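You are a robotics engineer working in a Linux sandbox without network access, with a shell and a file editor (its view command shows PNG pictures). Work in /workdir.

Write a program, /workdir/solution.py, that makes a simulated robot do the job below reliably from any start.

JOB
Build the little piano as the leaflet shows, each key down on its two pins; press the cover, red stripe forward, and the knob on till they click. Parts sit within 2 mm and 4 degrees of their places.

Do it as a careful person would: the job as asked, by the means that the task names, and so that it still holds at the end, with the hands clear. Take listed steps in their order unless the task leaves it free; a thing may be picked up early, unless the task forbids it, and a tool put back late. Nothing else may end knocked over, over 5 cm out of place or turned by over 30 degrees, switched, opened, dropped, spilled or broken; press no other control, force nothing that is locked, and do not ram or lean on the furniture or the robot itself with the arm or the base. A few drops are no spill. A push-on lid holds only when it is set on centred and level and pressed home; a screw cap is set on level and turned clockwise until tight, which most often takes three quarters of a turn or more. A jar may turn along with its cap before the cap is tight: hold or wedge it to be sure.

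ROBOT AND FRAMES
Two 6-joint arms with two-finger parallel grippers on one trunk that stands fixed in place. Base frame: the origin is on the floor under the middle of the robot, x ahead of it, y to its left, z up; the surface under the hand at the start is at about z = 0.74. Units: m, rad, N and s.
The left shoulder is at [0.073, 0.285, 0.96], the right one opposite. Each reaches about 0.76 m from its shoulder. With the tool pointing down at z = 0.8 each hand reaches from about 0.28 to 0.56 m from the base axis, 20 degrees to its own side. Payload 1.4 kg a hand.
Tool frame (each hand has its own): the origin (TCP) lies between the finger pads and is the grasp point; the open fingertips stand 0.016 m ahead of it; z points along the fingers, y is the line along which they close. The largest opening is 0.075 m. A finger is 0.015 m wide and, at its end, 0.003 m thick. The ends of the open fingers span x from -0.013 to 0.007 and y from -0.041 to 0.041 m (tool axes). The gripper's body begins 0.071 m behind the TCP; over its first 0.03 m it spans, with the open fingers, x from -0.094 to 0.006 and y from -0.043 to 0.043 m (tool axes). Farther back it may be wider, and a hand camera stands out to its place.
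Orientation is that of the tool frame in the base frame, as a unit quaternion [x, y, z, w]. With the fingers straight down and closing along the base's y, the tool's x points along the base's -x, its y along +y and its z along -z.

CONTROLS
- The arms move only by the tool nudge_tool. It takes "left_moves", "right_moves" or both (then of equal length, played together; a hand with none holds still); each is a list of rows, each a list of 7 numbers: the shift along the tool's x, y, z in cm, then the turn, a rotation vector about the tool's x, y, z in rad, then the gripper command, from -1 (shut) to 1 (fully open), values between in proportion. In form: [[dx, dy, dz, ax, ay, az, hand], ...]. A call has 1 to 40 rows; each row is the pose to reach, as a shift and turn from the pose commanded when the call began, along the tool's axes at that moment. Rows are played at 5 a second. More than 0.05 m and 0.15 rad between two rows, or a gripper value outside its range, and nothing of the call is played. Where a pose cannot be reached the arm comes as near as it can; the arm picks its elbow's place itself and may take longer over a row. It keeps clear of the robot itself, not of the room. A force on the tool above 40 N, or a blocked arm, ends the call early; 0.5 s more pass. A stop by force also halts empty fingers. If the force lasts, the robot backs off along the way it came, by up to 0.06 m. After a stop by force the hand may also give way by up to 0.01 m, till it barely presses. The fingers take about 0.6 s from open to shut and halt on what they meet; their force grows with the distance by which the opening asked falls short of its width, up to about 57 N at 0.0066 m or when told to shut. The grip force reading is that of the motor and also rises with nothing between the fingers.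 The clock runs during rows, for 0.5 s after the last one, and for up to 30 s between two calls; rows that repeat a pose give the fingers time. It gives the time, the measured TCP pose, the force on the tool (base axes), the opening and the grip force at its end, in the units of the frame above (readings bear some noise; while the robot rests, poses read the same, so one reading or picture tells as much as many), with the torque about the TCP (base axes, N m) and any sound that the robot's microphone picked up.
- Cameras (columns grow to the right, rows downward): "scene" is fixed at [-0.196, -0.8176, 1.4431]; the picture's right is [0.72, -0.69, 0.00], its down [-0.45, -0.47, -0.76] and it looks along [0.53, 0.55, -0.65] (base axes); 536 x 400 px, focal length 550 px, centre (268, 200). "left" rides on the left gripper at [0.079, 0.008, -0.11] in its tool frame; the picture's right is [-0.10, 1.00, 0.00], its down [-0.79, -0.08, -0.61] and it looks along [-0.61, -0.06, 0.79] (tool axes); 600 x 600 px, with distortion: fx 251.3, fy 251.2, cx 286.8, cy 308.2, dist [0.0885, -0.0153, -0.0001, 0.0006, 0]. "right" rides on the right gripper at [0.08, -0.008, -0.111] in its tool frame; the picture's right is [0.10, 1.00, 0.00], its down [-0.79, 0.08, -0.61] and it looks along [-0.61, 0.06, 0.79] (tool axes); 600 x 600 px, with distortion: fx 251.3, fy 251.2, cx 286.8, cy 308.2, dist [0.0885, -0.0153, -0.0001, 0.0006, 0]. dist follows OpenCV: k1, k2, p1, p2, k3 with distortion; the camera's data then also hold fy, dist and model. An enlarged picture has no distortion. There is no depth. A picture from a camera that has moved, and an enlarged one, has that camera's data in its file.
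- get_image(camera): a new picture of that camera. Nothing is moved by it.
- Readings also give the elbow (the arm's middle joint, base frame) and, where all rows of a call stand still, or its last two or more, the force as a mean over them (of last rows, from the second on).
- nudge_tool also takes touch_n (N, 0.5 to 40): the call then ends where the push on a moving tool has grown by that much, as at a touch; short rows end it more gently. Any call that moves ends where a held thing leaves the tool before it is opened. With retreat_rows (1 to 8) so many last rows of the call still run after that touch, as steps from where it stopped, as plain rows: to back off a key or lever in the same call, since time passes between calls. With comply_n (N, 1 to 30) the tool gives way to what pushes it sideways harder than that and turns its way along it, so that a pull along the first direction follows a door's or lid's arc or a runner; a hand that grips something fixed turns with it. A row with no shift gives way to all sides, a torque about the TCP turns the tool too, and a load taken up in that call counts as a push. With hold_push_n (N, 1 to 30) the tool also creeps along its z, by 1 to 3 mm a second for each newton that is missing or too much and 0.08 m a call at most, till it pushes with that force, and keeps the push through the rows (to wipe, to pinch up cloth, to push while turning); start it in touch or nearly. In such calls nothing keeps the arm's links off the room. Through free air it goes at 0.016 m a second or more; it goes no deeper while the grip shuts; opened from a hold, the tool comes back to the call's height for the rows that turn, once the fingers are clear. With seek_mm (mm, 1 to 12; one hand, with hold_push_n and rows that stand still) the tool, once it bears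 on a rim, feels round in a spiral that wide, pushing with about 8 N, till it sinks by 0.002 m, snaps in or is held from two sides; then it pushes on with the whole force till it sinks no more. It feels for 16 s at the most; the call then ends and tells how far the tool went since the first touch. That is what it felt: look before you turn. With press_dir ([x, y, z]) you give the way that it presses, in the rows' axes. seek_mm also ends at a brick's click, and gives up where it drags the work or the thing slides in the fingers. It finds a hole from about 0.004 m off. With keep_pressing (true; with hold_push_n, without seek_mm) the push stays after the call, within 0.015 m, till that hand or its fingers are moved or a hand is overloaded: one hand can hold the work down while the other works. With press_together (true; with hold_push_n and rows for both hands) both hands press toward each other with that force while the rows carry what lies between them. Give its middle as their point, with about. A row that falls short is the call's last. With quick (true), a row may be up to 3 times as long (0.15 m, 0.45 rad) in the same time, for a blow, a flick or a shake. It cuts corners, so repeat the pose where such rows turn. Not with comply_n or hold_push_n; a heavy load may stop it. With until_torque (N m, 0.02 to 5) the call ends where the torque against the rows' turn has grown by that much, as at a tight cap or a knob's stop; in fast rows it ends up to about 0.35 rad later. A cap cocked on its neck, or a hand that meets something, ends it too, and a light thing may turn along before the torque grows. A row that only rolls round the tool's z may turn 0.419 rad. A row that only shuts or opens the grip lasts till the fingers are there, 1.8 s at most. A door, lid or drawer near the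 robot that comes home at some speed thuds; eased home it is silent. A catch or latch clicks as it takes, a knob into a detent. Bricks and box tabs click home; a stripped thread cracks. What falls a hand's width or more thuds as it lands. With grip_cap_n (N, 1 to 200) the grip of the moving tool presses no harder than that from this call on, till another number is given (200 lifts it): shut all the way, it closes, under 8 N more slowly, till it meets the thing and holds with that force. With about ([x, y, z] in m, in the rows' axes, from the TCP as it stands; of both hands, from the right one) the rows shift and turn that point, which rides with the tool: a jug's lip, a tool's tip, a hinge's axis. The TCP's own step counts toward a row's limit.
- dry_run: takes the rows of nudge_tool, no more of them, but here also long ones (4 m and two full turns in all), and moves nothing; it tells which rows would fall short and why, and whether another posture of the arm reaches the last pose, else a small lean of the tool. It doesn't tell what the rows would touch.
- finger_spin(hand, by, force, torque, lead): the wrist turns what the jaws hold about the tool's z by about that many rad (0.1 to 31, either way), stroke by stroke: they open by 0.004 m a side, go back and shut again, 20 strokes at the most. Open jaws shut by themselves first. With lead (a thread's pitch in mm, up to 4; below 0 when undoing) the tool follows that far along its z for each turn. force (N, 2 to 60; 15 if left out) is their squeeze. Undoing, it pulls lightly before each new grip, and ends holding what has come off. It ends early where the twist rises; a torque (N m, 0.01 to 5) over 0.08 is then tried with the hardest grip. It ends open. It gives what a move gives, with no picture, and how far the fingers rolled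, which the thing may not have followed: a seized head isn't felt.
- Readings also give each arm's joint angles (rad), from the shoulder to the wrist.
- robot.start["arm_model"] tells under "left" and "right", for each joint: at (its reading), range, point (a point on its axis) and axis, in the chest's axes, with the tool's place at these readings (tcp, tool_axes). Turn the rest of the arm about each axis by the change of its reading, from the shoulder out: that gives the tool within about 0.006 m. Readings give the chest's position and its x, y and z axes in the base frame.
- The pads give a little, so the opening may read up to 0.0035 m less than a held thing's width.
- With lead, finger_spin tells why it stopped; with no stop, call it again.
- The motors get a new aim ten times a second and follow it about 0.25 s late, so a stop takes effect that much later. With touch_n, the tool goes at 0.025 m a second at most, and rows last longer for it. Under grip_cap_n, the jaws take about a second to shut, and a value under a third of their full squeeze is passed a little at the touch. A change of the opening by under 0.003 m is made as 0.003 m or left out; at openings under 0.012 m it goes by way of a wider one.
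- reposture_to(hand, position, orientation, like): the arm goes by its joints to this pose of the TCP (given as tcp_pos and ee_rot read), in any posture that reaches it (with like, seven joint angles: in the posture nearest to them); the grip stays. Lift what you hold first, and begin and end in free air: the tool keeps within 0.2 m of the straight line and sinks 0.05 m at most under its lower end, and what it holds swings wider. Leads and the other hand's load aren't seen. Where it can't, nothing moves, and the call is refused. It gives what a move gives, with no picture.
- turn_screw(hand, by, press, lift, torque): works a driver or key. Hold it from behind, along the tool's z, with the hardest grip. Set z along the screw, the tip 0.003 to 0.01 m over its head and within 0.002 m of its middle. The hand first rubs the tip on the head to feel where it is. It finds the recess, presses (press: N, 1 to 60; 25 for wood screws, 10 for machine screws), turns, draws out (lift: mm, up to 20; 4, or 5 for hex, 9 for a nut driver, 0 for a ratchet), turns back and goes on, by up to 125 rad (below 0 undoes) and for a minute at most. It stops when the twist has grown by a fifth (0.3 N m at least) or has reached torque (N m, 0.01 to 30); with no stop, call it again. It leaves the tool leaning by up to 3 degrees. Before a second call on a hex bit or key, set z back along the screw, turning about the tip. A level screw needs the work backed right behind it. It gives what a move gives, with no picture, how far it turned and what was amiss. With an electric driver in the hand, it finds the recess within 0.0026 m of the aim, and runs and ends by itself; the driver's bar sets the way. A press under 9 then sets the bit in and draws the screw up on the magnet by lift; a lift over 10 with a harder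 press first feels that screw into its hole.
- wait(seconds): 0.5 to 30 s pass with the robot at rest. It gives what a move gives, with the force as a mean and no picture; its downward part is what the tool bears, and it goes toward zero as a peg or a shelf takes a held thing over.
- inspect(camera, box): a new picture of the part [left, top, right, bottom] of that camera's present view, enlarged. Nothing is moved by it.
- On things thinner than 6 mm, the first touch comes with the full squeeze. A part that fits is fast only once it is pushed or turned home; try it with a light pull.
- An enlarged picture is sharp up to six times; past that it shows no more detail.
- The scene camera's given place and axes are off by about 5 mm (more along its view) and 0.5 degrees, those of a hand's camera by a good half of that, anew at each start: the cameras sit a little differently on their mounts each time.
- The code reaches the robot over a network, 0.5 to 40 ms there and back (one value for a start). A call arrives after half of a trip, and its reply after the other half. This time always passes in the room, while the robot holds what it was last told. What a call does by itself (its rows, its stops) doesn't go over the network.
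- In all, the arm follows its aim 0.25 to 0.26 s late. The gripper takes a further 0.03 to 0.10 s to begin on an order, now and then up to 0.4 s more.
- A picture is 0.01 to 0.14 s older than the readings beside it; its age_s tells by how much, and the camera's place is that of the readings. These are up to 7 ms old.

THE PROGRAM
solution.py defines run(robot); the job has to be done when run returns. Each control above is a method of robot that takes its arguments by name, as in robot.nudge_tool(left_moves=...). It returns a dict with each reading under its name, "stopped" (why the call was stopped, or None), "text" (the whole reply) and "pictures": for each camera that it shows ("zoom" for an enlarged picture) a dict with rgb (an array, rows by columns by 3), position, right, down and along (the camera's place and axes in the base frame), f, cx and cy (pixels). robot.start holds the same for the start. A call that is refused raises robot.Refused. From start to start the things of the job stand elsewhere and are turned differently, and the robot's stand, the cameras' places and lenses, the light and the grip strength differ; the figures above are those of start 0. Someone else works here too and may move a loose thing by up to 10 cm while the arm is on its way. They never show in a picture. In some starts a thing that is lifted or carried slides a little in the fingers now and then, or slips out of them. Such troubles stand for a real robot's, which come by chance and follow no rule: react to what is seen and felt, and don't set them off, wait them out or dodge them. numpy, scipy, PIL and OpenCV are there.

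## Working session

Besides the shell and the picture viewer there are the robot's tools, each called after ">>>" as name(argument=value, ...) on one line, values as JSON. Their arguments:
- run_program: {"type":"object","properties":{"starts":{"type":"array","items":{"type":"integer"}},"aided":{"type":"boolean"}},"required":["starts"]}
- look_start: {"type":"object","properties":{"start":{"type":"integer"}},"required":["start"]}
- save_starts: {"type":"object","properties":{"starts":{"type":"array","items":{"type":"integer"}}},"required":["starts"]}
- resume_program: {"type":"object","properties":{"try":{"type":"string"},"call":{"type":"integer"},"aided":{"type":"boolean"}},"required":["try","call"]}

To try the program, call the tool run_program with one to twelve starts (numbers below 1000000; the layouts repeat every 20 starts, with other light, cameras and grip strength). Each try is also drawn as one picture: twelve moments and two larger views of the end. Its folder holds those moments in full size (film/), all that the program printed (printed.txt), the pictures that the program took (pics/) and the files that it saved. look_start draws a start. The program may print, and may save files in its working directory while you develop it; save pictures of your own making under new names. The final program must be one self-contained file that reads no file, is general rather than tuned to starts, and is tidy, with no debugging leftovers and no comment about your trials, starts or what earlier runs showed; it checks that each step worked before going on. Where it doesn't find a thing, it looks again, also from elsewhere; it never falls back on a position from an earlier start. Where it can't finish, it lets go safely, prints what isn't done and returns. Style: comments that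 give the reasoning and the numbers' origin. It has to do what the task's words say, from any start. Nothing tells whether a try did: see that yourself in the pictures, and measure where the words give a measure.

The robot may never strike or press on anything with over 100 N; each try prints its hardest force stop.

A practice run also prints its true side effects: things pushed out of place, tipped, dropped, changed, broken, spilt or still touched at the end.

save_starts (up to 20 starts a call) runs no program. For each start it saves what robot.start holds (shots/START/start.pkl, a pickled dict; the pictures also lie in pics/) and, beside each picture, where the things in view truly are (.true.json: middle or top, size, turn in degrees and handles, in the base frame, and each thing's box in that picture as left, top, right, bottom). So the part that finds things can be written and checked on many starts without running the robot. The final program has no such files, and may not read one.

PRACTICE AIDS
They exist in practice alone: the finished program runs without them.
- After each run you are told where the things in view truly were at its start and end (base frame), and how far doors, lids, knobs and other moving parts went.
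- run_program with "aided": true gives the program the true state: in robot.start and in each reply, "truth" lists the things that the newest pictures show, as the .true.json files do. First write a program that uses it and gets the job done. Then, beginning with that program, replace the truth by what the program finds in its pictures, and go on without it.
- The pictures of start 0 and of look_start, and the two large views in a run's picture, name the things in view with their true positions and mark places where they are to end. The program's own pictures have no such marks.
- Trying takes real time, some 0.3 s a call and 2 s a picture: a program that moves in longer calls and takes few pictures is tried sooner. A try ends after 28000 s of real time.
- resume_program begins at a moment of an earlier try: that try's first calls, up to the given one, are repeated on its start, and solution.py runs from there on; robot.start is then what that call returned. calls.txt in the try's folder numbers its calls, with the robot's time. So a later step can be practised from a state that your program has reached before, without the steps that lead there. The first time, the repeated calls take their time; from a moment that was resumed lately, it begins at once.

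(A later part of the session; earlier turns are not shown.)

```bash
cd /workdir; cat src/i_work.py
```

```text
# ----------------------------------------------------------------------------------------
# Handling
# ----------------------------------------------------------------------------------------

TIP = np.array([[0, 0, FINGERTIP]])
TIP_CORNERS = np.array([(x, 0, z) for x, z in ((6, 16), (-4.4, 16), (-11.7, 8.7))])
PRESS = 28.                 # N; push fits need up to 30, and the arm presses a little harder than told
# The bed is dragged by a cheek, between the pins: hold, width, cost.
HANDLES = [((-117.4, 14, 20), 44.8, 0.), ((101.4, 14, 20), 12.8, 1.)]


def squared(grasp, part):
    """The grasp once the pads have drawn the part to their middle and set it square."""
    y = np.cross(part.long_axis, (0, 0, 1))
    y *= np.sign(y @ grasp[:3, 1])
    z = unit(grasp[:3, 2] - y * (y @ grasp[:3, 2]))
    return pose(np.array([np.cross(y, z), y, z]).T, grasp[:3, 3] - y * (y @ grasp[:3, 3]))


def hole_errors(part, T):
    """Where each hole is, from where it belongs; T is the part's pose from its seat."""
    return apply(T, part.holes) - part.holes


class Worker(Planner):
    # -- the bed

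    def track_bed(self, view, others=(), pictures=None):
        """Measures the bed from nearby; False if it is not where it was."""
        pivot = apply(inv(self.bed), view.arm.tool[:3, 3]) * [1, 1, 0] + [0, 0, KEY_LEVEL]
        for spread, reaches in (([3, 3, 2, .008, .008, .015], (8, 5, 3, 2)), ([12, 12, 3, .01, .01, .06], (20, *WIDE))):
            fit = view.fit(self.piano, self.bed, spread, others, reaches, pivot=pivot, pictures=pictures)
            log('   bed', fit.shares * 100, brief(inv(self.bed) @ fit.pose))  #D
            keep('bed', view, pictures or [view.picture], len(self.piano), self.bed, fit.pose, fit.score, view.arm.part and view.arm.part.name, view.arm.grasp)  #D
            if fit.score > FAIR:
                self.bed = fit.pose
                return True
        return False

    def bed_path(self, goal):
        """Poses that lead the bed to goal. It is turned where its corners (154 mm out) have room."""
        start, end = apply(self.bed, BED_MIDDLE), apply(goal, BED_MIDDLE)
        yaw = yaw_of(self.bed)
        angle = wrap(yaw_of(goal) - yaw)
        stops = [(*start, yaw), (*end, yaw + angle)]
        if abs(angle) > 15 * DEG:
            y = np.concatenate([seen.outline[:, 1] for seen in self.loose])
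            right, left = y[y < start[1]].max(initial=-1e3) + 180, y[y > start[1]].min(initial=1e3) - 180
            hub = max(end[0], self.near + 135), np.clip(end[1], right, left) if right < left else (left + right) / 2, end[2]
            stops[1:1] = [(*hub, yaw), (*hub, yaw + angle)]
        path = []
        for a, b in zip(np.array(stops), np.array(stops[1:])):
            count = math.ceil(max(np.linalg.norm(b[:2] - a[:2]) / 10, abs(b[3] - a[3]) / 0.07, 1))
            path += [flat(*a + (b - a) * (i + 1) / count) @ shift(*-BED_MIDDLE) for i in range(count)]
        return path

    def best_stroke(self, path):
        """The arm and grasp that carry the bed farthest along path, with the width there and that part of path."""
        options = []
        for arm, (hold, width, cost), heading, pitch in product(self.arms, HANDLES, (90 * DEG, -90 * DEG), PITCHES[:5]):
            grasp = grasp_pose(hold, heading, pitch)
            strains = list(takewhile(math.isfinite, (self.strain(arm, T @ grasp) for T in [self.bed] + path)))
            if len(strains) > 1:
                cost += (pitch / 0.3) ** 2 + np.mean(strains) + (len(strains) <= len(path)) * (12 - 8 * len(strains) / len(path))
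                options.append((cost, arm, grasp, width, path[:len(strains) - 1]))
        return min(options, key=lambda option: option[0])[1:] if options else None

    def drag_bed(self, goal):
        """One stroke toward goal. The bed slides on its feet; it is not lifted."""
        stroke = self.best_stroke(self.bed_path(goal))
        if not stroke:
            return
        arm, grasp, width, path = stroke
        log('stroke', arm.side, width, brief(grasp), len(path), len(self.bed_path(goal)))  #D
        self.go(arm, shift(z=HOVER) @ self.bed @ grasp)
        arm.jaws(width + 18)
        before = self.bed
        if not self.track_bed(View(arm)) or np.linalg.norm(untwist(inv(before) @ self.bed)[:3]) > 15:
            return
        arm.settle(shift(z=20) @ self.bed @ grasp, TIP, (3, 4), 3)
        arm.glide(self.bed @ grasp, 4.)
        arm.jaws(0)
        if abs(arm.width - width + 1.5) < 4:
            grasp = inv(self.bed) @ arm.tool
            goals = [arm.joints(T @ grasp) for T in path]
            arm.play(goals + goals[-1:])
            for _ in range(3):      # the soft arm trails under the bed's friction
                lag = goals[-1] - arm.q
                log('   lag', lag * 1e3, arm.reply[arm.side + '_wrist_force'])  #D
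                arm.play([arm.solve(arm.command)[0] + 0.7 * np.clip(lag, -0.05, 0.05)] * 3)
            arm.play([arm.q] * 3)
            moved = arm.tool @ inv(grasp)
            self.bed = flat(*moved[:2, 3], self.bed[2, 3], yaw_of(moved))
        arm.jaws(width + 14)
        arm.glide(shift(z=30) @ arm.tool, 6.)
        self.rise(arm, CLEAR_HEIGHT)

    def place_bed(self):
        """Turns the bed to face the robot, where both arms reach it well."""
        cost = self.bed_costs(STEPS)
        for _ in range(6):
            least, goal = self.best_bed_pose(cost)
            log('bed at', brief(self.bed), cost(self.bed), 'goal', brief(goal), least)  #D
            if cost(self.bed) < least + 1.5:
                break
            self.drag_bed(goal)
            self.seek_bed()

    # -- picking up

    def see_again(self, way):
        """Looks at the part that the hand hovers over. False if it no longer lies as it did."""
        seen, view = way.seen, View(way.arm)
        again = view.examine(seen.part, seen.pose, self.obstacles, (0, -6, 6))
        log('   again', again.score, again.lead, brief(inv(seen.pose) @ again.pose), again.pose[2, 3])  #D
        if again.score < GOOD:
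            seen.views = 0
            return False
        same_way = seen.part.round or again.pose[:3, 1] @ seen.pose[:3, 1] > 0
        if not same_way and again.lead < seen.lead / 2:
            again.pose, same_way = reversed_pose(seen.part, again.pose), True
        seen.pose, seen.lead = again.pose, max(seen.lead, again.lead)
        return same_way

    def see_closer(self, way):
        """A last look from just above the part, which takes out what the arm erred on its way down."""
        seen, view = way.seen, View(way.arm)
        pictures = [view.close_up(apply(seen.pose, seen.part.shape.corners))]
        fit = view.fit(seen.part.body, seen.pose, [1.5, 1.5, 0.7, .005, .005, 1e-3 if seen.part.round else .01],
                       self.obstacles, NARROW, pivot=seen.part.middle, pictures=pictures)
        log('   closer', fit.score, brief(inv(seen.pose) @ fit.pose))  #D
        keep('closer', view, pictures, seen.part.name, seen.pose, fit.pose, fit.score)  #D
        if fit.score > FAIR:
            seen.pose = fit.pose
        return fit.score > FAIR

    def let_go(self, arm, room):
        """Opens the fingers by room and lifts them off the part."""
        width, arm.part = arm.part.width, None
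        arm.jaws(width + room)
        arm.glide(shift(z=30) @ arm.tool, 4.)

    def pick(self, way):
        """Picks a part up; False if that failed."""
        arm, seen, part = way.arm, way.seen, way.seen.part
        room = np.clip(self.finger_room(seen) - 6, 7, 20)       # a finger is up to 6 mm thick there
        log('pick', part.name, way.note, 'room', room)  #D
        self.go(arm, shift(z=HOVER) @ way.pick)
        arm.jaws(part.width + room)
        if not self.see_again(way):
            return False
        arm.settle(shift(z=part.high[2] - part.hold[2] + 5) @ way.pick, TIP, (room / 6, 4), 4)
        if not self.see_closer(way):
            return False
        arm.glide(way.pick, 3.)
        for _ in range(3):
            error = (apply(arm.tool, TIP) - apply(way.pick, TIP))[0]
            log('   at pick', error)  #D
            if abs(error[2]) < 1.2:
                break
            arm.glide(shift(z=8) @ way.pick, 3.)
            arm.glide(shift(z=-np.clip(error[2] / 2, -2, 2)) @ way.pick, 2.)
        grasp = squared(inv(way.pick @ inv(way.approach)) @ arm.tool, part)
        arm.jaws(0)
        arm.part, arm.grasp = part, grasp
        log('   width', arm.width, brief(grasp))  #D
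        if not -5 < arm.width - part.width < 2.5:
            self.let_go(arm, room)
            return False
        self.loose.remove(seen)
        arm.glide(shift(z=25) @ arm.tool, 4.)
        return True

    def fit_held(self, view, pictures):
        """Measures how the part sits in the fingers. It can slide along them and swing between them.

        A sharp has so few edges that wrong poses may meet a good share of them. So it is always
        searched for widely, and the pose that meets the most points is taken.
        """
        arm, part = view.arm, view.arm.part
        along, pivot = part.long_axis, apply(arm.grasp, (0, 0, 10))
        across = np.abs(np.cross(along, (0, 0, 1)))

        def fit_from(slack, angle, slide):
            spread = np.r_[0.6 + slack * (1.5 * along + (0, 0, 0.5)), 0.01 + slack ** 2 * 0.007 * across]
            if part.round:
                spread[5] = 1e-3
            start = shift(*pivot) @ turn(*angle * across) @ shift(*slide * along - pivot)
            return view.fit(part.body, arm.tool @ inv(arm.grasp), spread, () if part is SHARP else self.obstacles,
                            WIDE[1:], [start], pivot, pictures)

        fit = fit_from(1, 0, 0)
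        log('   held', fit.shares * 100, fit.support, brief(arm.grasp @ inv(arm.tool) @ fit.pose))  #D
        keep('held', view, pictures, part.name, arm.tool @ inv(arm.grasp), fit.pose, fit.score)  #D
        if fit.score < 0.6 or part is SHARP:
            moved = max((fit_from(5, angle, slide) for angle in np.arange(-4, 5) * 0.1 for slide in (0, 6, -6)),
                        key=lambda fit: fit.support @ along[:2])
            log('   moved', moved.shares * 100, moved.support, brief(arm.grasp @ inv(arm.tool) @ moved.pose))  #D
            if moved.support @ along[:2] > 1.25 * fit.support @ along[:2]:
                fit = moved
        if fit.score > FAIR:
            arm.grasp = inv(fit.pose) @ arm.tool
        return fit.score > FAIR

    def set_down(self, arm, spot):
        """Lays the held part down on spot. False if something is in the way there."""
        T = spot.pose @ arm.grasp
        log('set down', brief(spot.pose))  #D
        self.go(arm, shift(z=HOVER) @ T)
        arm.settle(shift(z=20) @ T, TIP, (3, 4), 2)
        arm.glide(shift(z=-1) @ T)
        if arm.tool[2, 3] > T[2, 3] + 6:
            self.rise(arm, CLEAR_HEIGHT)
            return False
        lying = arm.tool @ inv(arm.grasp)
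        spot.pose, spot.views = flat(*lying[:2, 3], LEVEL, yaw_of(lying)), 2
        self.loose.append(spot)
        self.let_go(arm, 12)
        return True

    def put_aside(self, arm):
        """Lays the held part down on the nearest free spot within reach."""
        held = Sighting(arm.part, arm.tool @ inv(arm.grasp), 1.)
        spots = sorted(self.spots(held), key=lambda spot: self.strain(arm, spot.pose @ arm.grasp)
                       + 0.002 * np.linalg.norm(spot.middle - held.middle))
        for spot in spots[:40:10]:
            if self.strain(arm, spot.pose @ arm.grasp) < math.inf and self.set_down(arm, spot):
                return
        raise Stuck("there is no room to lay the %s down" % arm.part.name)

    # -- putting in

    def over(self, arm, seat, height):
        """The tool's pose that holds its part height above seat."""
        return self.bed @ seat @ shift(z=height) @ arm.grasp

    def hover(self, arm, seat):
        """Where the held part is looked at. A sharp shows best against the white of E and F."""
        height = HOVER - 10
        if arm.part is SHARP:
            eye = apply(arm.grasp, arm.mount[:3, 3])
            front = SHARP.low[1] + (SHARP.low[1] - eye[1]) * (height - KEY_HEIGHT) / eye[2]
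            T = self.over(arm, shift(-PITCH, -54 - front, KEY_LEVEL), height)
            if arm.margin(T) > 0:
                return T
        return self.over(arm, seat, height)

    def measure(self, arm, seat, refit=True):
        """The held part's hole errors, with it and the bed seen in the same pictures.

        None if either is not seen.
        """
        view, corners = View(arm), arm.part.shape.corners
        pictures = [view.picture, view.close_up(apply(arm.tool @ inv(arm.grasp), corners[corners[:, 1] > -45]))]
        if not self.track_bed(view, arm.load, pictures):
            self.rise(arm, CLEAR_HEIGHT)
            self.seek_bed()
            return None
        if refit and not self.fit_held(view, pictures[arm.part is SHARP:]):
            return None
        errors = hole_errors(arm.part, inv(self.bed @ seat) @ arm.tool @ inv(arm.grasp))
        log('  holes', errors.ravel())  #D
        return errors

    def line_up(self, arm, seat):
        """Brings the holes right over their pins, whose points catch within about 1.5 mm."""
        part = arm.part
        height = part.pins.max() + 4
        for n in range(8):
            arm.settle(self.over(arm, seat, height), apply(inv(arm.grasp), part.holes), (0.5 if n else 2.5, 1.5), 4)
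            errors = self.measure(arm, seat, part is not SHARP)
            if errors is None:
                return False
            if np.linalg.norm(errors[:, :2], axis=1).max() < 0.7 + 0.07 * n and np.abs(errors[:, 2] - height).max() < 2.5:
                return True
        return False

    def lower(self, arm, seat):
        """Slides the part down its pins as far as the fingers have room. True if it is on all of them."""
        part = arm.part
        height = max(0., part.beside + 0.7 - seat[2, 3] - apply(arm.grasp, TIP_CORNERS)[:, 2].min())
        arm.glide(self.over(arm, seat, height))
        log('   glide', height, hole_errors(part, inv(self.bed @ seat) @ arm.tool @ inv(arm.grasp)).ravel(), arm.reply[arm.side + '_wrist_force'])  #D
        errors = self.measure(arm, seat, part is not SHARP)
        if errors is None:
            return False
        # A pin that is not yet well inside its hole has to be right under it.
        allowed = np.where(errors[:, 2] < part.pins - 3, 2.5, 1.2)
        return (errors[:, 2] < height + 4.5).all() and (np.linalg.norm(errors[:, :2], axis=1) < allowed).all()

    def insert(self, arm, seat):
        """Brings the held part onto its pins. If it catches, it is tried again a little to the side."""
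        for dx, dy in ((0, 0), (0, 0), (0, 1.2), (0, -1.2), (0.8, 0), (-0.8, 0)):
            aim = seat @ shift(dx, dy)
            if min(arm.margin(self.over(arm, seat, height)) for height in (0, 40)) < 0:
                return False
            self.go(arm, self.hover(arm, seat))
            if self.measure(arm, seat) is not None and self.line_up(arm, aim):
                if self.lower(arm, aim):
                    return True
                arm.glide(shift(z=25) @ arm.tool, 3.)
        return False

    # -- making sure

    def look_at_seat(self, arm, part, seat):
        """Where a part that was let go over its seat has come to lie; None if it is not seen there."""
        view = View(arm)
        pictures = [view.picture, view.close_up(apply(self.bed @ seat, part.shape.corners))]
        self.track_bed(view, [(part.shape, self.bed @ seat)], pictures)
        across = np.abs(np.cross(part.long_axis, (0, 0, 1)))
        spread = np.r_[0.5, 0.5, 4, 0.004 + 0.05 * across * (not part.round)]
        fit = view.fit(part.body, self.bed @ seat, spread, self.obstacles, WIDE, pivot=part.middle, pictures=pictures[1:])
        keep('seated', view, pictures, part.name, self.bed @ seat, fit.pose, fit.score)  #D
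        log('  seated', fit.shares * 100, hole_errors(part, inv(self.bed @ seat) @ fit.pose).ravel())  #D
        return hole_errors(part, inv(self.bed @ seat) @ fit.pose) if fit.score > GOOD else None

    def push_down(self, arm, part, seat, grasp, points, force):
        """Presses on points of a seated part's top with shut fingertips. True if a click was heard."""
        clicked = False
        for point in points:
            T = self.bed @ seat @ pose(grasp[:3, :3], (*point[:2], part.high[2])) @ shift(z=-FINGERTIP)
            if arm.margin(T) < 0:
                continue
            self.go(arm, shift(z=35) @ T)
            arm.jaws(0)
            arm.settle(shift(z=15) @ T, TIP, (1.5, 3), 3)
            arm.glide(T)
            clicked |= arm.press(force)
            log('   pushed', clicked, apply(inv(T) @ arm.tool, TIP) - TIP)  #D
            arm.glide(shift(z=30) @ T, 4.)
        return clicked

    def seat_part(self, arm, seat):
        """Lets go of the part that is on its pins and sees it home. True if it sits."""
        part, grasp = arm.part, arm.grasp
        snaps = part in (COVER, KNOB)
        clicked = snaps and arm.press(PRESS)
        self.let_go(arm, 7)
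        for attempt in range(3):
            errors = self.look_at_seat(arm, part, seat)
            if clicked == snaps and errors is not None and np.abs(errors).max() < 2.5:
                return True
            if attempt < 2:
                clicked |= snaps & self.push_down(arm, part, seat, grasp, part.holes if snaps else [part.hold], PRESS if snaps else 5.)
        return False

    def add(self, part, seat):
        """One step of the leaflet."""
        for _ in range(8):
            if not self.sightings(part) and not self.seek([part], [seen.middle[:2] for seen in self.loose if seen.part is part]):
                raise Stuck("the %s is not to be found" % part.name)
            target, spot = self.bed @ seat, None
            way = min((self.best_way(self.ways_to_pick(seen), target) for seen in self.sightings(part)),
                      key=lambda option: option[0])[1]
            if way is None:
                way, spot = self.best_detour(self.sightings(part)[0], target)
            if way is None:
                raise Stuck("the %s cannot be brought to its place" % part.name)
            arm = way.arm
            try:
                if not self.pick(way):
                    continue
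                if not (self.set_down(arm, spot) if spot else self.insert(arm, seat)):
                    self.put_aside(arm)
                elif not spot:
                    if not self.seat_part(arm, seat):
                        raise Stuck("not seated")
                    self.piano.append((part.shape, seat))
                    return
            except Slipped:
                log('SLIPPED', brief(arm.tool))  #D
                lost = Sighting(part, arm.tool @ inv(arm.grasp), 0.)
                lost.views, arm.part = 0, None
                self.loose.append(lost)
                arm.jaws(FULL_OPENING)
        raise Stuck("the %s would not go in" % part.name)
```

```bash
cd /workdir; cat src/d_things.py src/e_arm.py
```

```text
# ----------------------------------------------------------------------------------------
# The things. Their measures were taken from close-ups with the hand cameras.
# ----------------------------------------------------------------------------------------

LEVEL = 744.                # the trays' floors and the bed on its feet are 4 mm above the table


def bed_shape():
    """The origin lies on its underside, below the middle of the key row; y points to the rear."""
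    bed = Shape(4.)
    for block in ((-139.8, -95, -90.8, 92, 0, 35), (95, 107.8, -90.8, 92, 0, 35),       # cheeks
                  (-131, 103, 80, 92, 0, 35), (-131, 103, -90.8, 87, 0, 14)):           # back wall, floor
        bed.add(box(*(np.array(block) + [2, -2] * 3)), BLUE, rounded=2.)
    bed.add(box(-94, 94, -76, -18, 13, 15.3), FELT, edges="top")
    bed.add(box(-94, 94, 52, 75, 13, 15.3), FELT, edges="top")
    bed.add(box(-94, 94, -8, 40, 13, 14.5), BOARD, edges="top")
    for k in range(8):
        bed.add(drum((k - 3.5) * 23.5, -83, 4, 13, 14.1, 8), NOTE + k % 7, edges="top")
    return bed


def finger_shape(side):
    """A finger with its pad at y = 0; side is 1 or -1. Levels: z, far x, pad's y, back's y."""
    levels = [np.array([(x, side * y, z) for x in (far, 6) for y in (pad, back)])
              for z, far, pad, back in ((16, -4.4, 0, 2.8), (8.7, -11.7, 0, 4.2), (-10.8, -28.3, 0.6, 7.6),
                                        (-40, -49.6, 2, 19.8), (-60, -62, 2, 28))]
    finger = Shape(1.)
    for i in range(4):
        finger.add(np.vstack(levels[i:i + 2]), GRIPPER, edges="all" if i < 3 else "none")
    return finger


FINGERS = finger_shape(1), finger_shape(-1)
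PALM = (Shape(1.).add(box(-94, 7, -66, 66, -85, -59), GRIPPER, edges="none")
        .add(box(-94, 13, -45, 45, -200, -85), GRIPPER, edges="none"))


def gripper(opening):
    return [(FINGERS[0], shift(y=opening / 2)), (FINGERS[1], shift(y=-opening / 2)), (PALM, np.eye(4))]


PITCH = 23.5                # of the white keys. C to E share their rear width by fifths, F to B by sevenths.
HEAD_X = (np.arange(8) - 3.5) * PITCH
FIFTH, SEVENTH = 3 * PITCH / 5, 4 * PITCH / 7
TAIL_X = np.r_[-4 * PITCH + FIFTH * np.array([0.5, 2.5, 4.5]),
               -PITCH + SEVENTH * np.array([0.5, 2.5, 4.5, 6.5]), HEAD_X[7]]
TAIL_WIDTH = np.array([FIFTH] * 3 + [SEVENTH] * 4 + [PITCH])
SHARP_X = np.r_[-4 * PITCH + FIFTH * np.array([1.5, 3.5]), -PITCH + SEVENTH * np.array([1.5, 3.5, 5.5])]


KEY_LEVEL, KEY_HEIGHT, CHEEK_TOP = 15.3, 16., 35.       # the keys rest on felt
REAR_PIN, FRONT_PIN, SHARP_PIN = 64., -60., -26.        # the pins' y
LABEL_Y = -74.2
REAR_TIP, FRONT_TIP, PEG_TIP, SHAFT_TIP = 36., 26.7, 44., 46.


class Part:
    """A kind of loose part. Its frame has the origin on its underside, and y toward the rear.

    holes: x and y of each hole, and how far its pin stands above the part's seat.
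    hold: the point between the fingertips when it is gripped; width: its width there.
    beside: the top of what lies under the fingers at its seat, in the bed's frame.
    """

    def __init__(self, name, shape, holes, hold, width, beside):
        self.name, self.shape, self.hold, self.width, self.beside = name, shape, np.array(hold, float), width, beside
        self.holes, self.pins = np.array(holes) * [1, 1, 0], np.array(holes)[:, 2]
        self.body = [(shape, np.eye(4))]
        self.low, self.high = shape.corners.min(0), shape.corners.max(0)
        self.middle, self.size = (self.low + self.high) / 2, self.high - self.low
        self.round = len(holes) == 1
        self.long_axis = np.eye(3)[0 if self.size[0] > 100 else 1]
        self.outline = np.array([(x, y, 0) for x in np.linspace(self.low[0], self.high[0], 2 + int(self.size[0] / 15))
                                 for y in np.linspace(self.low[1], self.high[1], 2 + int(self.size[1] / 15))])


def white_key(k, name):
    """The origin lies on the tail's middle line. Neighbours are 1.1 mm apart."""
    head, tail, x = (PITCH - 1.1) / 2, (TAIL_WIDTH[k] - 1.1) / 2, HEAD_X[k] - TAIL_X[k]
    top = KEY_HEIGHT
    shape = Shape(2.5).add(box(x - head, x + head, -88, -40.3, 0, top), WHITE)
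    shape.add(box(-tail, tail, -41, 77, 0, top), WHITE)
    shape.add(drum(x, LABEL_Y, 8, top - 1, top + 0.05, 16), NOTE + k % 7, edges="top")
    shape.add(drum(0, REAR_PIN, 2.15, top - 1, top + 0.05, 8), BLACK, edges="top")
    holes = [(0, REAR_PIN, REAR_TIP - KEY_LEVEL), (x, FRONT_PIN, FRONT_TIP - KEY_LEVEL)]
    # C, F and top C go in beside a cheek or a tail, which leaves no room for a finger: they are
    # held near the top, so that the pins have hold of them before they are let go.
    beside = {0: CHEEK_TOP, 3: KEY_LEVEL + top, 7: CHEEK_TOP}.get(k, KEY_LEVEL)
    return Part(name, shape, holes, (0, 5, 9.5 if beside > KEY_LEVEL else 5), 2 * tail, beside)


def sharp_key():
    cap = np.vstack([box(-6, 6, -38.9, 46.8, 16, 16)[::2], box(-4.65, 4.65, -33.6, 46.8, 27.6, 27.6)[::2]])
    shape = Shape(2.).add(box(-6.1, 6.1, -39, 76.8, 0, KEY_HEIGHT), GLOSS).add(cap, CAP)
    shape.add(drum(0, REAR_PIN, 2.3, KEY_HEIGHT - 1, KEY_HEIGHT + 0.05, 20), BLACK, edges="top")
    holes = [(0, REAR_PIN, REAR_TIP - KEY_LEVEL), (0, SHARP_PIN, FRONT_TIP - KEY_LEVEL)]
    return Part("sharp", shape, holes, (0, 14, 10), 12., KEY_LEVEL + KEY_HEIGHT)


def key_cover():
    shape = Shape(3.).add(box(-108.5, 108.5, -19.7, 19.7, 0, 20.3), BLUE)
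    shape.add(box(-104.8, 104.8, -19.3, -13.3, 19, 20.35), STRIPE, edges="top")
    holes = [(x, 0, PEG_TIP - CHEEK_TOP) for x in (-101.5, 101.5)]
    return Part("cover", shape, holes, (0, 0, 10), 40., KEY_LEVEL + 27.5)


def volume_knob():
    rings = np.vstack([drum(0, 0, 11.75, 0, 0, 20)[::2], drum(0, 0, 11., 16.9, 16.9, 20)[::2]])
    return Part("knob", Shape(1.5).add(rings, ORANGE), [(0, 0, SHAFT_TIP - CHEEK_TOP)], (0, 0, 6), 22.5, CHEEK_TOP)


BED, BED_MIDDLE = bed_shape(), np.array([-16., 0, 0])
BED_OUTLINE = np.array([(x, y, 0) for x in np.linspace(-140, 108, 18) for y in np.linspace(-91, 92, 14)])
WHITES = [white_key(k, name) for k, name in enumerate(["C", "D", "E", "F", "G", "A", "B", "top C"])]
SHARP, COVER, KNOB = sharp_key(), key_cover(), volume_knob()
# The leaflet's order: each part with its seat in the bed's frame.
STEPS = ([(key, shift(x, 0, KEY_LEVEL)) for key, x in zip(WHITES, TAIL_X)]
         + [(SHARP, shift(x, 0, KEY_LEVEL)) for x in SHARP_X]
         + [(COVER, shift(0, 72, CHEEK_TOP)), (KNOB, shift(-117.6, -18, CHEEK_TOP))])


# ----------------------------------------------------------------------------------------
# The arms
# ----------------------------------------------------------------------------------------

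# Link lengths and joint ranges as robot.start["arm_model"] gives them. Both arms are counted
# alike here: joint 1 is the bearing of the arm's plane, joint 6 is 0 with the camera inward.
SHOULDER_OUT, UPPER_ARM, FOREARM, ELBOW_OUT, WRIST = 20., 264., 245., 60.1, 74.
HAND = (43.8, 0., 166.3)
LOW = np.array([-2.5, -1.53, 0.04, -1.53, -1.53, -2.05])
HIGH = np.array([2.5, 2.05, 3.05, 1.53, 1.53, 2.05])
FORE = math.hypot(FOREARM, ELBOW_OUT)
# The hand cameras' design places in the tool frame.
MOUNT = {"left": twist([80.05, 7.8, -111.5, -28.45 * DEG, -31.38 * DEG, 91.75 * DEG]),
         "right": twist([80.05, -7.8, -111.5, -30.58 * DEG, -27.75 * DEG, 81.07 * DEG])}
FULL_OPENING = 75.
CLEAR_HEIGHT = LEVEL + 100      # for the TCP: a held part then passes 15 mm over the finished piano
# How far each joint's command can move before the joint follows (rad), from its lag in slow moves.
DEAD_BAND = np.array([8, 24, 12, 12, 11, 11]) * 1e-3
SIDEWAYS = np.array([1, 0, 0, 0, -1, 1])        # joints that a lift does not move; so signed, they cancel


class Slipped(Exception):
    """The held part has left the fingers."""


class Arm:
    def __init__(self, robot, side):
        self.robot, self.side = robot, side
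        start, model = robot.start, robot.start["arm_model"][side]
        chest = 1000 * np.array(start["chest position"])
        self.base = chest + 1000 * np.array([*model["point"][0][:2], model["point"][1][2]])
        self.offsets = np.zeros(6)          # true joint angles less the motors' readings
        self.mount = MOUNT[side].copy()
        self.sag = np.zeros(6)              # what the commands need beyond the dead bands
        self.grip = 1.
        self.part = self.grasp = None       # what it holds, and the tool's pose in that part's frame
        self.note(start)
        self.command = self.read.copy()

    # -- kinematics

    def forward(self, q):
        return (shift(*self.base) @ turn(z=q[0]) @ shift(SHOULDER_OUT) @ turn(y=q[1])
                @ shift(z=UPPER_ARM) @ turn(y=q[2]) @ shift(-ELBOW_OUT, 0, FOREARM) @ turn(y=q[3])
                @ shift(z=WRIST) @ turn(x=-q[4]) @ turn(z=q[5]) @ shift(*HAND))

    def solve(self, T):
        """Joint angles (elbow up) for a tool pose, and the shoulder's distance from joint 4."""
        x, z = T[:3, 0], T[:3, 2]
        wrist = T[:3, 3] - HAND[0] * x - HAND[2] * z - self.base
        q1 = math.atan2(wrist[1], wrist[0])
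        c, s = math.cos(q1), math.sin(q1)
        lean = math.atan2(c * z[0] + s * z[1], z[2]) % (2 * math.pi)
        out = math.hypot(wrist[0], wrist[1]) - WRIST * math.sin(lean) - SHOULDER_OUT
        up = wrist[2] - WRIST * math.cos(lean)
        span = math.hypot(out, up)
        L = min(max(span, 20.), UPPER_ARM + FORE - 1e-3)
        q2 = math.atan2(out, up) - math.acos((UPPER_ARM ** 2 + L * L - FORE ** 2) / (2 * UPPER_ARM * L))
        q3 = (math.acos((L * L - UPPER_ARM ** 2 - FORE ** 2) / (2 * UPPER_ARM * FORE))
              + math.atan2(ELBOW_OUT, FOREARM))
        q5 = math.asin(min(1., max(-1., c * z[1] - s * z[0])))
        u = (c * math.cos(lean), s * math.cos(lean), -math.sin(lean))
        y = T[:3, 1]
        q6 = math.atan2(-(y[0] * u[0] + y[1] * u[1] + y[2] * u[2]), x[0] * u[0] + x[1] * u[1] + x[2] * u[2])
        return np.array([q1, q2, q3, lean - q2 - q3, q5, q6]), span

    def joints(self, T):
        """The motor angles that truly bring the tool to T."""
        return self.solve(T)[0] - self.offsets

    def margin(self, T):
        """How much room the arm has to spare at T: 1 is plenty, below 0 is out of reach."""
        q, span = self.solve(T)
        q = q - self.offsets
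        return min((510 - span) / 45, (min((q - LOW).min(), (HIGH - q).min()) - 0.06) / 0.2)

    def viewpoint(self, point, distance, roll=0., slant=0., least_lean=0.):
        """A pose within reach that has point in the middle of the picture's free half.

        The tool leans outward as little as it can; roll turns the picture and slant looks from
        one side. None if there is no such pose.
        """
        bearing = math.atan2(point[1] - self.base[1], point[0] - self.base[0])
        sight = self.mount[:3, 3] + distance * unit([-0.25, 0, 1])
        for lean in np.arange(least_lean, 1., 0.07):
            T = (flat(*point, bearing) @ turn(y=math.pi - lean) @ turn(x=slant) @ turn(z=roll)
                 @ shift(*-sight))
            if self.margin(T) > 0.3:
                return T
        return None

    # -- readings

    def note(self, reply):
        side = self.side
        self.read = pose(Rotation.from_quat(reply[side + "_ee_rot"]).as_matrix(),
                         1000 * np.array(reply[side + "_tcp_pos"]))
        self.q = self.solve(self.read)[0]
        self.width = 1000 * reply[side + "_grip_width"]
        self.reply = reply
        return reply

    @property
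    def tool(self):
        return self.forward(self.q + self.offsets)

    @property
    def camera(self):
        return self.tool @ self.mount

    @property
    def load(self):
        return [(self.part.shape, self.tool @ inv(self.grasp))] if self.part else []

    def picture(self):
        return Picture(self.robot.get_image(camera=self.side)["pictures"][self.side])

    def enlarged(self, box):
        reply = self.robot.inspect(camera=self.side, box=[int(v) for v in box])
        return Picture(reply["pictures"]["zoom"])

    # -- moves

    def play(self, path, **options):
        """Runs through a list of motor angles; steps too long for one row are divided."""
        poses, q0 = [self.command], self.solve(self.command)[0]
        for q in np.clip(path, LOW, HIGH):
            step = untwist(inv(poses[-1]) @ self.forward(q))
            rows = math.ceil(max(np.linalg.norm(step[:3]) / 44, np.linalg.norm(step[3:]) / 0.135, 0.5))
            poses += [self.forward(q0 + (q - q0) * (i + 1) / rows) for i in range(rows)]
            q0 = q
        for i in range(1, len(poses), 40):
            rows = [[*map(float, untwist(inv(self.command) @ T) * [.1, .1, .1, 1, 1, 1]), self.grip]
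                    for T in poses[i:i + 40]]
            reply = self.note(self.robot.nudge_tool(**{self.side + "_moves": rows}, **options))
            self.command = poses[i:i + 40][-1]
            if 'short' in reply['text'] or reply['stopped'] or reply.get('heard'): log('PLAY', self.side, reply['stopped'], reply.get('heard'), self.width, [l for l in reply['text'].split('\n') if not l.startswith(('left', 'right', 'chest'))])  #D
            if reply["stopped"] or "hold_push_n" in options:
                self.resume()
            if self.part and self.width < self.part.width - 5:      # the pads give by 3.5 mm at most
                raise Slipped
            if reply["stopped"]:
                break
        return reply

    def move(self, T, step=40.):
        """Goes to T by the joints, but never below the straight line; step is a row's length."""
        q0, q1 = self.solve(self.command)[0], self.joints(T)
        A, B = self.forward(q0), self.forward(q1)
        rows = math.ceil(max(1.1 * np.linalg.norm(B[:3, 3] - A[:3, 3]) / step,
                             np.abs(q1 - q0).max() / 0.11, 1))
        path = []
        for t in np.arange(1, rows + 1) / rows:
            P = self.forward(q0 + t * (q1 - q0))
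            P[2, 3] = max(P[2, 3], A[2, 3] + t * (B[2, 3] - A[2, 3]))
            path.append(self.solve(P)[0])
        return self.play(path + [q1])

    def land(self, T, rise=14.):
        """Comes down onto T from a little above it.

        The joints stick and slip, so that small corrections fail. Arriving slowly, each joint
        from the same side every time, brings the tool within about a millimetre, and what is
        left over is learnt for the next landing.
        """
        q = self.joints(T)
        up = self.joints(shift(z=rise) @ T) - q
        side = np.where(SIDEWAYS, SIDEWAYS, np.sign(up))
        way = side * np.maximum(np.abs(up), 0.014)
        end = q + self.sag - side * DEAD_BAND
        path = [end + way + 2 * side * DEAD_BAND] * 3
        path += [end + way * np.where(SIDEWAYS, max(0, 1.5 * t - 0.5), t) for t in np.linspace(1, 0, 9)]
        self.play(path + [end])
        self.sag = np.clip(self.sag + 0.6 * (q - self.q), -0.03, 0.03)

    def settle(self, T, points, tolerance, tries=5):
        """Lands on T until the readings put the tool's points within tolerance (sideways, in height)."""
        for n in range(tries):
            self.land(T)
            errors = apply(self.tool, points) - apply(T, points)
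            log('   land', errors.ravel(), self.sag * 1e3)  #D
            if np.linalg.norm(errors[:, :2], axis=1).max() < tolerance[0] and abs(errors[:, 2].mean()) < tolerance[1]:
                break

    def glide(self, T, step=2., **options):
        """Goes straight on to T; each joint that has to move is led by its dead band."""
        q, start = self.joints(T), self.tool
        moving = np.abs(q - self.q) > 0.003
        held, lead = self.solve(self.command)[0], self.sag + np.sign(q - self.q) * DEAD_BAND
        rows = max(2, math.ceil(np.linalg.norm(T[:3, 3] - start[:3, 3]) / step))
        path = [np.where(moving, self.joints(blend(start, T, i / rows)) + lead, held) for i in range(rows + 1)]
        return self.play(path + path[-1:], **options)

    def jaws(self, opening):
        self.grip = float(np.clip(2 * opening / FULL_OPENING - 1, -1, 1))
        return self.play([self.solve(self.command)[0]] * 4)

    def press(self, force):
        """Pushes straight down with force for four seconds; True if a click was heard."""
        down = [float(v) for v in -self.tool[2, :3]]
        return bool(self.play([self.solve(self.command)[0]] * 20, hold_push_n=force, press_dir=down).get("heard"))

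    def resume(self):
        """Makes the command known again after a stop or a press has changed it."""
        reply = self.robot.reposture_to(
            hand=self.side, position=[float(v) for v in self.read[:3, 3] / 1000],
            orientation=[float(v) for v in Rotation.from_matrix(self.read[:3, :3]).as_quat()],
            like=[float(v) for v in self.reply[self.side + "_joint angles"]])
        self.command = self.read.copy()
        self.note(reply)


def downward(x, y, z, heading=0., pitch=0.):
    """A tool pose with the fingers down and the camera behind them, seen along heading.

    Pitch leans the fingers away from the camera's side.
    """
    return flat(x, y, z, heading) @ turn(y=math.pi) @ turn(y=-pitch)
```

```bash
cd /workdir; cat src/f_look.py src/g_bench.py
```

```text
# ----------------------------------------------------------------------------------------
# Looking
# ----------------------------------------------------------------------------------------

WIDE, NARROW = (12, 8, 5, 3, 2), (5, 3, 2)      # search widths of a fit, in pixels
GOOD, FAIR = 0.55, 0.4                          # true fits meet well over half of their edges
WHITE_BAR = Pattern(Shape(9.).add(box(-8, 8, -88, 77, 0, 16), WHITE), 3., 45, math.pi)
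DARK_BAR = Shape(9.).add(box(-7, 7, -39, 77, 0, 24), BLACK)
PATTERNS = [(WHITE_BAR, WHITES), (Pattern(COVER.shape, 4., 60), [COVER]), (Pattern(KNOB.shape, 3., 1), [KNOB]),
            (Pattern(DARK_BAR, 3., 36, math.pi, look=tint), [SHARP]), (Pattern(DARK_BAR, 3., 36, math.pi), [SHARP])]


def reversed_pose(part, T):
    return T @ shift(*part.middle) @ turn(z=math.pi) @ shift(*-part.middle)


def covers(shape, T, point, margin):
    """Whether point lies over the outline of shape at T, grown by margin."""
    local = apply(inv(T), point)[..., :2]
    return ((local > shape.corners.min(0)[:2] - margin) & (local < shape.corners.max(0)[:2] + margin)).all(-1)


def hue(rgb):
    red_green, yellow_blue = rgb @ OPPONENT[:, 1:]
    return math.atan2(yellow_blue, red_green)


class Sighting:
    """A loose part that was seen. lead tells by how much it fitted better than the other way round."""

    def __init__(self, part, T, score):
        self.part, self.pose, self.score, self.lead, self.views = part, T, score, 1., 1

    @property
    def middle(self):
        return apply(self.pose, self.part.middle)

    @property
    def outline(self):
        """Points all over the floor that it covers."""
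        return apply(self.pose, self.part.outline)[:, :2]

    @property
    def ends(self):
        return apply(self.pose, self.part.middle + np.outer([-0.45, 0.45], self.part.long_axis * self.part.size))


class View:
    """What a hand camera shows from where it stands. Poses are in the base frame."""

    def __init__(self, arm):
        self.arm, self.camera, self.picture = arm, arm.camera, arm.picture()
        self.hand = [(shape, inv(arm.mount) @ P) for shape, P in gripper(arm.width)]

    def blockers(self, others):
        return self.hand + [(shape, inv(self.camera) @ P) for shape, P in others]

    def pixels(self, points):
        return self.picture.pixels(apply(inv(self.camera), points))

    def shows(self, points):
        local = apply(inv(self.camera), points)
        return (self.picture.inside(self.pixels(points), 6) & (local[:, 2] > 25)
                & (cast(self.hand, local)[0] > local[:, 2]))

    def close_up(self, points, margin=14):
        """An enlarged picture of the part of the view that holds points."""
        pixels = np.clip(self.pixels(points), 0, 600)
        half = np.clip(np.ptp(pixels, axis=0).max() / 2 + margin, 50, 220)
        middle = np.clip((pixels.min(0) + pixels.max(0)) / 2, half, 600 - half)
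        return self.arm.enlarged(np.r_[middle - half, middle + half])

    def fit(self, body, guess, spread, others=(), reaches=WIDE, starts=(np.eye(4),), pivot=(0, 0, 0), pictures=None):
        """The best of the fits that begin at guess moved by each of starts."""
        others, guess = self.blockers(others), inv(self.camera) @ guess
        best = None
        for start in starts:
            fit = Fit(pictures or [self.picture], body, guess, spread, others, reaches, pivot, guess @ start)
            if best is None or fit.score > best.score:
                best = fit
            if best.score > 0.85:
                break
        best.seen, best.pose = best.pose, self.camera @ best.pose
        return best

    def search(self, pattern, point, radius, count, least, others=()):
        return [T for _, T in pattern.search(self.picture, self.camera, self.blockers(others),
                                             np.array([*point[:2], LEVEL]), radius, count, least)]

    def find_bed(self, body, point, radius, others=()):
        """The best fit of the bed, with what is on it, among the likely places near point."""
        starts = [shift(x) for x in (0, -10, 10)]
        places = self.search(Pattern(merged(body), 4., 48), point, radius, 2, 0.35, others)
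        fits = [self.fit(body, T, [20, 20, 15, .08, .08, .1], others, (16, *WIDE), starts) for T in places]
        return max((fit for fit in fits if fit.score > GOOD), key=lambda fit: fit.score, default=None)

    def read_label(self, T):
        """The white keys that may lie along the bar found at T, by their label, with their poses."""
        x, y = np.meshgrid(np.arange(-24., 25), np.arange(-110., 111))
        strip = self.picture.colours(self.pixels(apply(T, np.dstack([x, y + WHITE_BAR.middle[1], KEY_HEIGHT + 0 * x]))))
        r = np.hypot(*np.ogrid[-11:12, -11:12])
        disc, around = r < 7.5, (r > 8.5) & (r < 11)
        response = cv2.filter2D(strip.min(2), -1, around / around.sum() - disc / disc.sum())
        at = np.unravel_index(np.where((np.abs(y) > 40) & (np.abs(x) < 12), response, -999)[11:-11].argmax(),
                              (len(y) - 22, x.shape[1]))
        patch = strip[at[0]:at[0] + 23, at[1] - 11:at[1] + 12]
        colour = np.median(patch[disc & (r > 4.5)], axis=0) / (np.percentile(patch[r > 8.5], 80, axis=0) + 1)
        note = np.argmin([abs(wrap(hue(colour) - hue(c / COLOURS[WHITE]))) for c in COLOURS[NOTE:]])
        along = y[at[0] + 11, 0]
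        label = T @ flat(x[0, at[1]], along + WHITE_BAR.middle[1], 0, math.pi * (along > 0))
        return [(key, label @ shift(-key.holes[1, 0], -LABEL_Y)) for key in WHITES[note::7]]

    def fit_lying(self, part, guess, others=(), slides=(0,), pictures=None, reaches=WIDE):
        """Fits a part that lies about flat. A sharp's edges tell little of its height and tilt."""
        height, tilt = (2, 0.012) if part is SHARP else (3, 0.025)
        spread = np.r_[8 + 12 * part.long_axis[:2], height, tilt, tilt, 1e-3 if part.round else 0.08]
        starts = [shift(*slide * part.long_axis) for slide in slides]
        fit = self.fit(part.body, guess, spread, others, reaches, starts, part.middle, pictures)
        return Sighting(part, fit.pose, fit.score)

    def hole_darkness(self, picture, T):
        """How much darker than all around it a sharp at T is at its rear hole (log of brightness).

        A hole gives 0.15 or more, the other end less than 0.05.
        """
        x, y = np.meshgrid(np.arange(-9, 9.1, 0.5), np.arange(-12, 12.1, 0.5))
        points = apply(inv(self.camera) @ T, np.dstack([x, y + REAR_PIN, KEY_HEIGHT + 0 * x]))
        look = cv2.GaussianBlur(np.log(picture.colours(picture.pixels(points)).mean(2) + 12), (0, 0), 1.5)
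        ring = [(round(7 * math.cos(a)), round(7 * math.sin(a))) for a in np.arange(8) * 45 * DEG]
        around = np.min([np.roll(look, step, (0, 1)) for step in ring], axis=0)
        return max(0., (around - look)[(np.abs(x) < 2.6) & (np.abs(y) < 4.1)].max())

    def examine(self, part, guess, others, slides):
        """Fits a part in a close-up. A sharp is tried both ways round; its hole shows its rear."""
        pictures = [self.close_up(apply(guess, part.shape.corners))]
        ways = [guess, reversed_pose(part, guess)] if part is SHARP else [guess]
        tried = [self.fit_lying(part, T, others, slides, pictures, (8, 6, 4, 3, 2)) for T in ways]
        seen = tried[0]
        if part is SHARP:
            merits = [self.hole_darkness(pictures[0], way.pose) + 0.3 * way.score for way in tried]
            seen = tried[np.argmax(merits)]
            seen.lead = np.ptp(merits)
        keep('examine', self, pictures, part.name, guess, seen.pose, [seen.score, seen.lead])  #D
        return seen

    def loose_parts(self, point, radius, wanted, others):
        """Sightings of the wanted parts that lie wholly in view within radius of point."""
        found, failed = [], []
        for pattern, parts in PATTERNS:
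            if not any(part in wanted for part in parts):
                continue
            for T in self.search(pattern, point, radius, 9 if parts[0] in (SHARP, WHITES[0]) else 3, 0.45, others):
                middle = apply(T, pattern.middle)
                if (any(covers(seen.part.shape, seen.pose, middle, 2) for seen in found)
                        or any(np.linalg.norm(middle - place) < 8 for place in failed)):
                    continue
                if parts is WHITES:
                    tried = [self.fit_lying(key, P, others) for key, P in self.read_label(T)]
                elif parts[0] is COVER:
                    tried = [self.fit_lying(COVER, P, others, (0, -12, 12)) for P in (T, reversed_pose(COVER, T))]
                elif parts[0] is KNOB:
                    tried = [self.examine(KNOB, T, others, (0,))]
                elif self.shows(Sighting(SHARP, T, 0).ends).all():
                    tried = [self.examine(SHARP, T, others, (0, -10, 10))]
                else:
                    continue
                seen = max(tried, key=lambda seen: seen.score)
                if seen.score > GOOD and self.shows(seen.ends).all():
                    if not any(covers(other.part.shape, other.pose, seen.middle, 2) for other in found):
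                        found.append(seen)
                elif parts[0] is SHARP:
                    failed.append(middle)
        return found


# ----------------------------------------------------------------------------------------
# Learning the robot's errors and where things lie
# ----------------------------------------------------------------------------------------

class Stuck(Exception):
    """The job cannot go on."""


class Bench:
    """The two arms and what is known of the table."""

    def __init__(self, robot):
        self.arms = [Arm(robot, "left"), Arm(robot, "right")]
        self.bed = None                     # its pose in the base frame
        self.piano = [(BED, np.eye(4))]     # the bed and the parts that are on it
        self.loose = []                     # sightings
        self.floors = []                    # outlines that are known to lie within a tray
        self.near, self.far = 0., math.inf  # x of the table's edge, and x beyond which the leaflet may stand

    @property
    def obstacles(self):
        return [(shape, self.bed @ P) for shape, P in self.piano]

    # -- getting about

    def rise(self, arm, height):
        """Lifts the tool straight up to height, or as far as it can go."""
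        T = arm.tool
        lifts = [dz for dz in np.linspace(height - T[2, 3], 0, 6) if dz > 3 and arm.margin(shift(z=dz) @ T) > 0]
        if lifts:
            arm.move(shift(z=lifts[0]) @ T, 20.)

    def park(self, arm):
        rest = downward(260, math.copysign(430, arm.base[1]), 980)
        if np.linalg.norm(arm.tool[:3, 3] - rest[:3, 3]) > 50:
            self.rise(arm, CLEAR_HEIGHT)
            arm.move(rest)

    def go(self, arm, T):
        """Brings arm to T, over everything on the table, with the other arm out of the way."""
        self.park(self.arms[arm is self.arms[0]])
        if np.linalg.norm((arm.tool - T)[:2, 3]) > 25:
            self.rise(arm, CLEAR_HEIGHT)
        arm.move(T)

    def look_at(self, point, distance=350., roll=0., slant=0., least_lean=0., arms=None):
        """A view of point from the nearer arm that can give one, or None."""
        for arm in sorted(arms or self.arms, key=lambda arm: np.linalg.norm(arm.base[:2] - point[:2])):
            T = arm.viewpoint((*point[:2], LEVEL + 10), distance, roll, slant, least_lean)
            if T is not None:
                self.go(arm, T)
                return View(arm)
        return None

    # -- the bed

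    def seek_bed(self):
        """Looks for the bed where it was last, and then all over the room between the arms."""
        points = [(400, -30), (330, -150), (330, 100), (480, -150), (480, 100)]
        if self.bed is not None:
            points.insert(0, self.bed[:2, 3])
        for roll in (0., 0.7):
            for point in points:
                view = self.look_at(np.array(point), roll=roll)
                fit = view and view.find_bed(self.piano, point, 200, view.arm.load)
                if fit:
                    self.bed = fit.pose
                    return
        raise Stuck("the key bed is not to be found")

    def fit_fingers(self, arm, close_ups):
        """The camera's true place on the hand, from the fingers' outlines. It is off by some mm."""
        guess, body = inv(MOUNT[arm.side]), gripper(arm.width)
        fits = [Fit(close_ups, body[:2], guess, [3, 3, 3, .005, .005, .005], [(PALM, guess)], (7, 5, 3, 2, 2),
                    MOUNT[arm.side][:3, 3], guess @ shift(dx, dy)) for dx in (-5, 0, 5) for dy in (-2, 2)]
        fit = max(fits, key=lambda fit: fit.shares.sum())
        log('fingers', arm.side, fit.shares * 100, brief(MOUNT[arm.side] @ fit.pose))  #D
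        return inv(fit.pose)

    def bed_views(self, arm):
        """Motor angles with the bed's pose in the camera, from postures that differ in every joint."""
        views, close_ups = [], []
        for distance, roll, slant, lean in ((330, 0, 0, 0), (260, 0.8, 0.25, 0), (260, -0.8, -0.25, 0),
                                            (300, 0, 0, 0.5), (230, -1.2, 0, 0), (230, 1.2, 0, 0)):
            middle = apply(self.bed, BED_MIDDLE)
            view = self.look_at(middle, distance, roll, slant, lean, [arm])
            fit = view and view.find_bed(self.piano, middle, 130)
            if fit:
                views.append((arm.q.copy(), fit.seen))
                self.bed = fit.pose
            if view and len(close_ups) < 4:
                close_ups.append(arm.enlarged((190, 230, 390, 430)))
            log('bed view', arm.side, fit and fit.score)  #D
        return views, self.fit_fingers(arm, close_ups)

    def calibrate(self):
        """Finds each joint's offset, such that all views of the bed agree on one level pose.

        The readings are up to 6 degrees off; afterwards the views agree within about a millimetre.
        If they do not, the bed has been moved in between, and they are taken again.
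        """
        for _ in range(3):
            self.seek_bed()
            views, mounts = zip(*[self.bed_views(arm) for arm in self.arms])
            if min(map(len, views)) < 4:
                continue

            def mount(x, k):        # the fingers tell the turn less well than the place
                return mounts[k] @ shift(z=150) @ twist(x[10 + 12 * k:16 + 12 * k]) @ shift(z=-150)

            def misfits(x):
                bed = inv(flat(x[0], x[1], LEVEL + x[3], x[2]))
                return np.array([untwist(bed @ arm.forward(q + x[4 + 12 * k:10 + 12 * k]) @ mount(x, k) @ seen)
                                 for k, arm in enumerate(self.arms) for q, seen in views[k]])

            spread = np.r_[1., ([0.04] * 6 + [0.5] * 3 + [0.006] * 3) * 2]
            x = least_squares(lambda x: np.r_[x[3:] / spread, (misfits(x) / [1.2, 1.2, 1, .004, .004, .004]).ravel()],
                              np.r_[self.bed[:2, 3], yaw_of(self.bed), np.zeros(25)], loss="soft_l1", x_scale="jac").x
            errors = np.linalg.norm(misfits(x)[:, :3], axis=1)
            log('calibrated', errors, x[3], x[4:10] * 1e3, x[16:22] * 1e3)  #D
            if np.sort(errors)[-2] < 4.5:
                for k, arm in enumerate(self.arms):
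                    arm.offsets, arm.mount = x[4 + 12 * k:10 + 12 * k], mount(x, k)
                self.bed = flat(x[0], x[1], LEVEL + x[3], x[2])
                return
        raise Stuck("the views of the key bed do not agree")

    # -- the loose parts

    def enter(self, seen):
        """Notes a sighting. One at the same place from another view confirms it."""
        for old in self.loose:
            if old.part is seen.part and np.linalg.norm(old.middle - seen.middle) < 8:
                self.loose.remove(old)
                seen.views += old.views
                if seen.part is SHARP:
                    seen.lead += math.copysign(old.lead, old.pose[:3, 1] @ seen.pose[:3, 1])
                    if seen.lead < 0:
                        seen.pose, seen.lead = old.pose, -seen.lead
                break
        self.loose.append(seen)

    def sightings(self, part):
        """Those seen from two places, which no picture on the leaflet can be; the surest first."""
        return sorted((seen for seen in self.loose if seen.part is part and seen.views > 1),
                      key=lambda seen: -seen.views - seen.score)

    def missing(self, parts):
        return [part for part in set(parts) if len(self.sightings(part)) < parts.count(part)]

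    def survey(self, point, wanted, **viewpoint):
        view = self.look_at(np.array(point), **viewpoint)
        if view:
            found = view.loose_parts(point, 210, wanted, self.obstacles)
            log('survey', np.array(point), viewpoint, *['%s%d/%d' % (s.part.name, 100 * s.score, 100 * s.lead) for s in found])  #D
            keep('survey', view, [view.picture], point)  #D
            for seen in found:
                self.enter(seen)

    def seek(self, parts, points):
        """Looks over points, then from other sides and at the rest of the table, till parts are found."""
        y = self.bed[1, 3]
        table = [(x, y + dy) for dy in (-300, 300, 0, -450, 450) for x in (320, 480)]
        rounds = [(points, {}), (points, dict(roll=1.2, distance=320.)), (points, dict(roll=-1.2, distance=320.)),
                  (table, dict(distance=300.)), (table, dict(roll=0.7, slant=0.2)), (table, dict(roll=-0.7, slant=-0.2))]
        for places, viewpoint in rounds:
            for point in places:
                if self.missing(parts):
                    self.survey(point, self.missing(parts), **viewpoint)
            for seen in [seen for seen in self.loose if seen.views == 1]:
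                if seen in self.loose and seen.part in self.missing(parts):
                    self.survey(seen.middle[:2], self.missing(parts), **{**viewpoint, "distance": 280.})
                    if seen in self.loose:
                        self.loose.remove(seen)
        return not self.missing(parts)

    def take_stock(self):
        """Finds all parts. The trays lie about 0.3 m to either side of the bed."""
        x, y, _ = apply(self.bed, BED_MIDDLE)
        parts = [part for part, _ in STEPS]
        if not self.seek(parts, [(x + dx, y + dy) for dy in (290, -300) for dx in (-50, 50)]):
            raise Stuck("not found: " + ", ".join(part.name for part in self.missing(parts)))
        self.loose = [seen for part in set(parts) for seen in self.sightings(part)[:parts.count(part)]]
        points = np.vstack([seen.outline for seen in self.loose])
        self.floors = [ConvexHull(side) for side in (points[points[:, 1] > y], points[points[:, 1] < y]) if len(side)]
        self.near = min(apply(self.bed, BED.corners)[:, 0].min(), points[:, 0].min() - 25)
        self.far = max([x + 180] + [seen.middle[0] + 45 for seen in self.loose])
```

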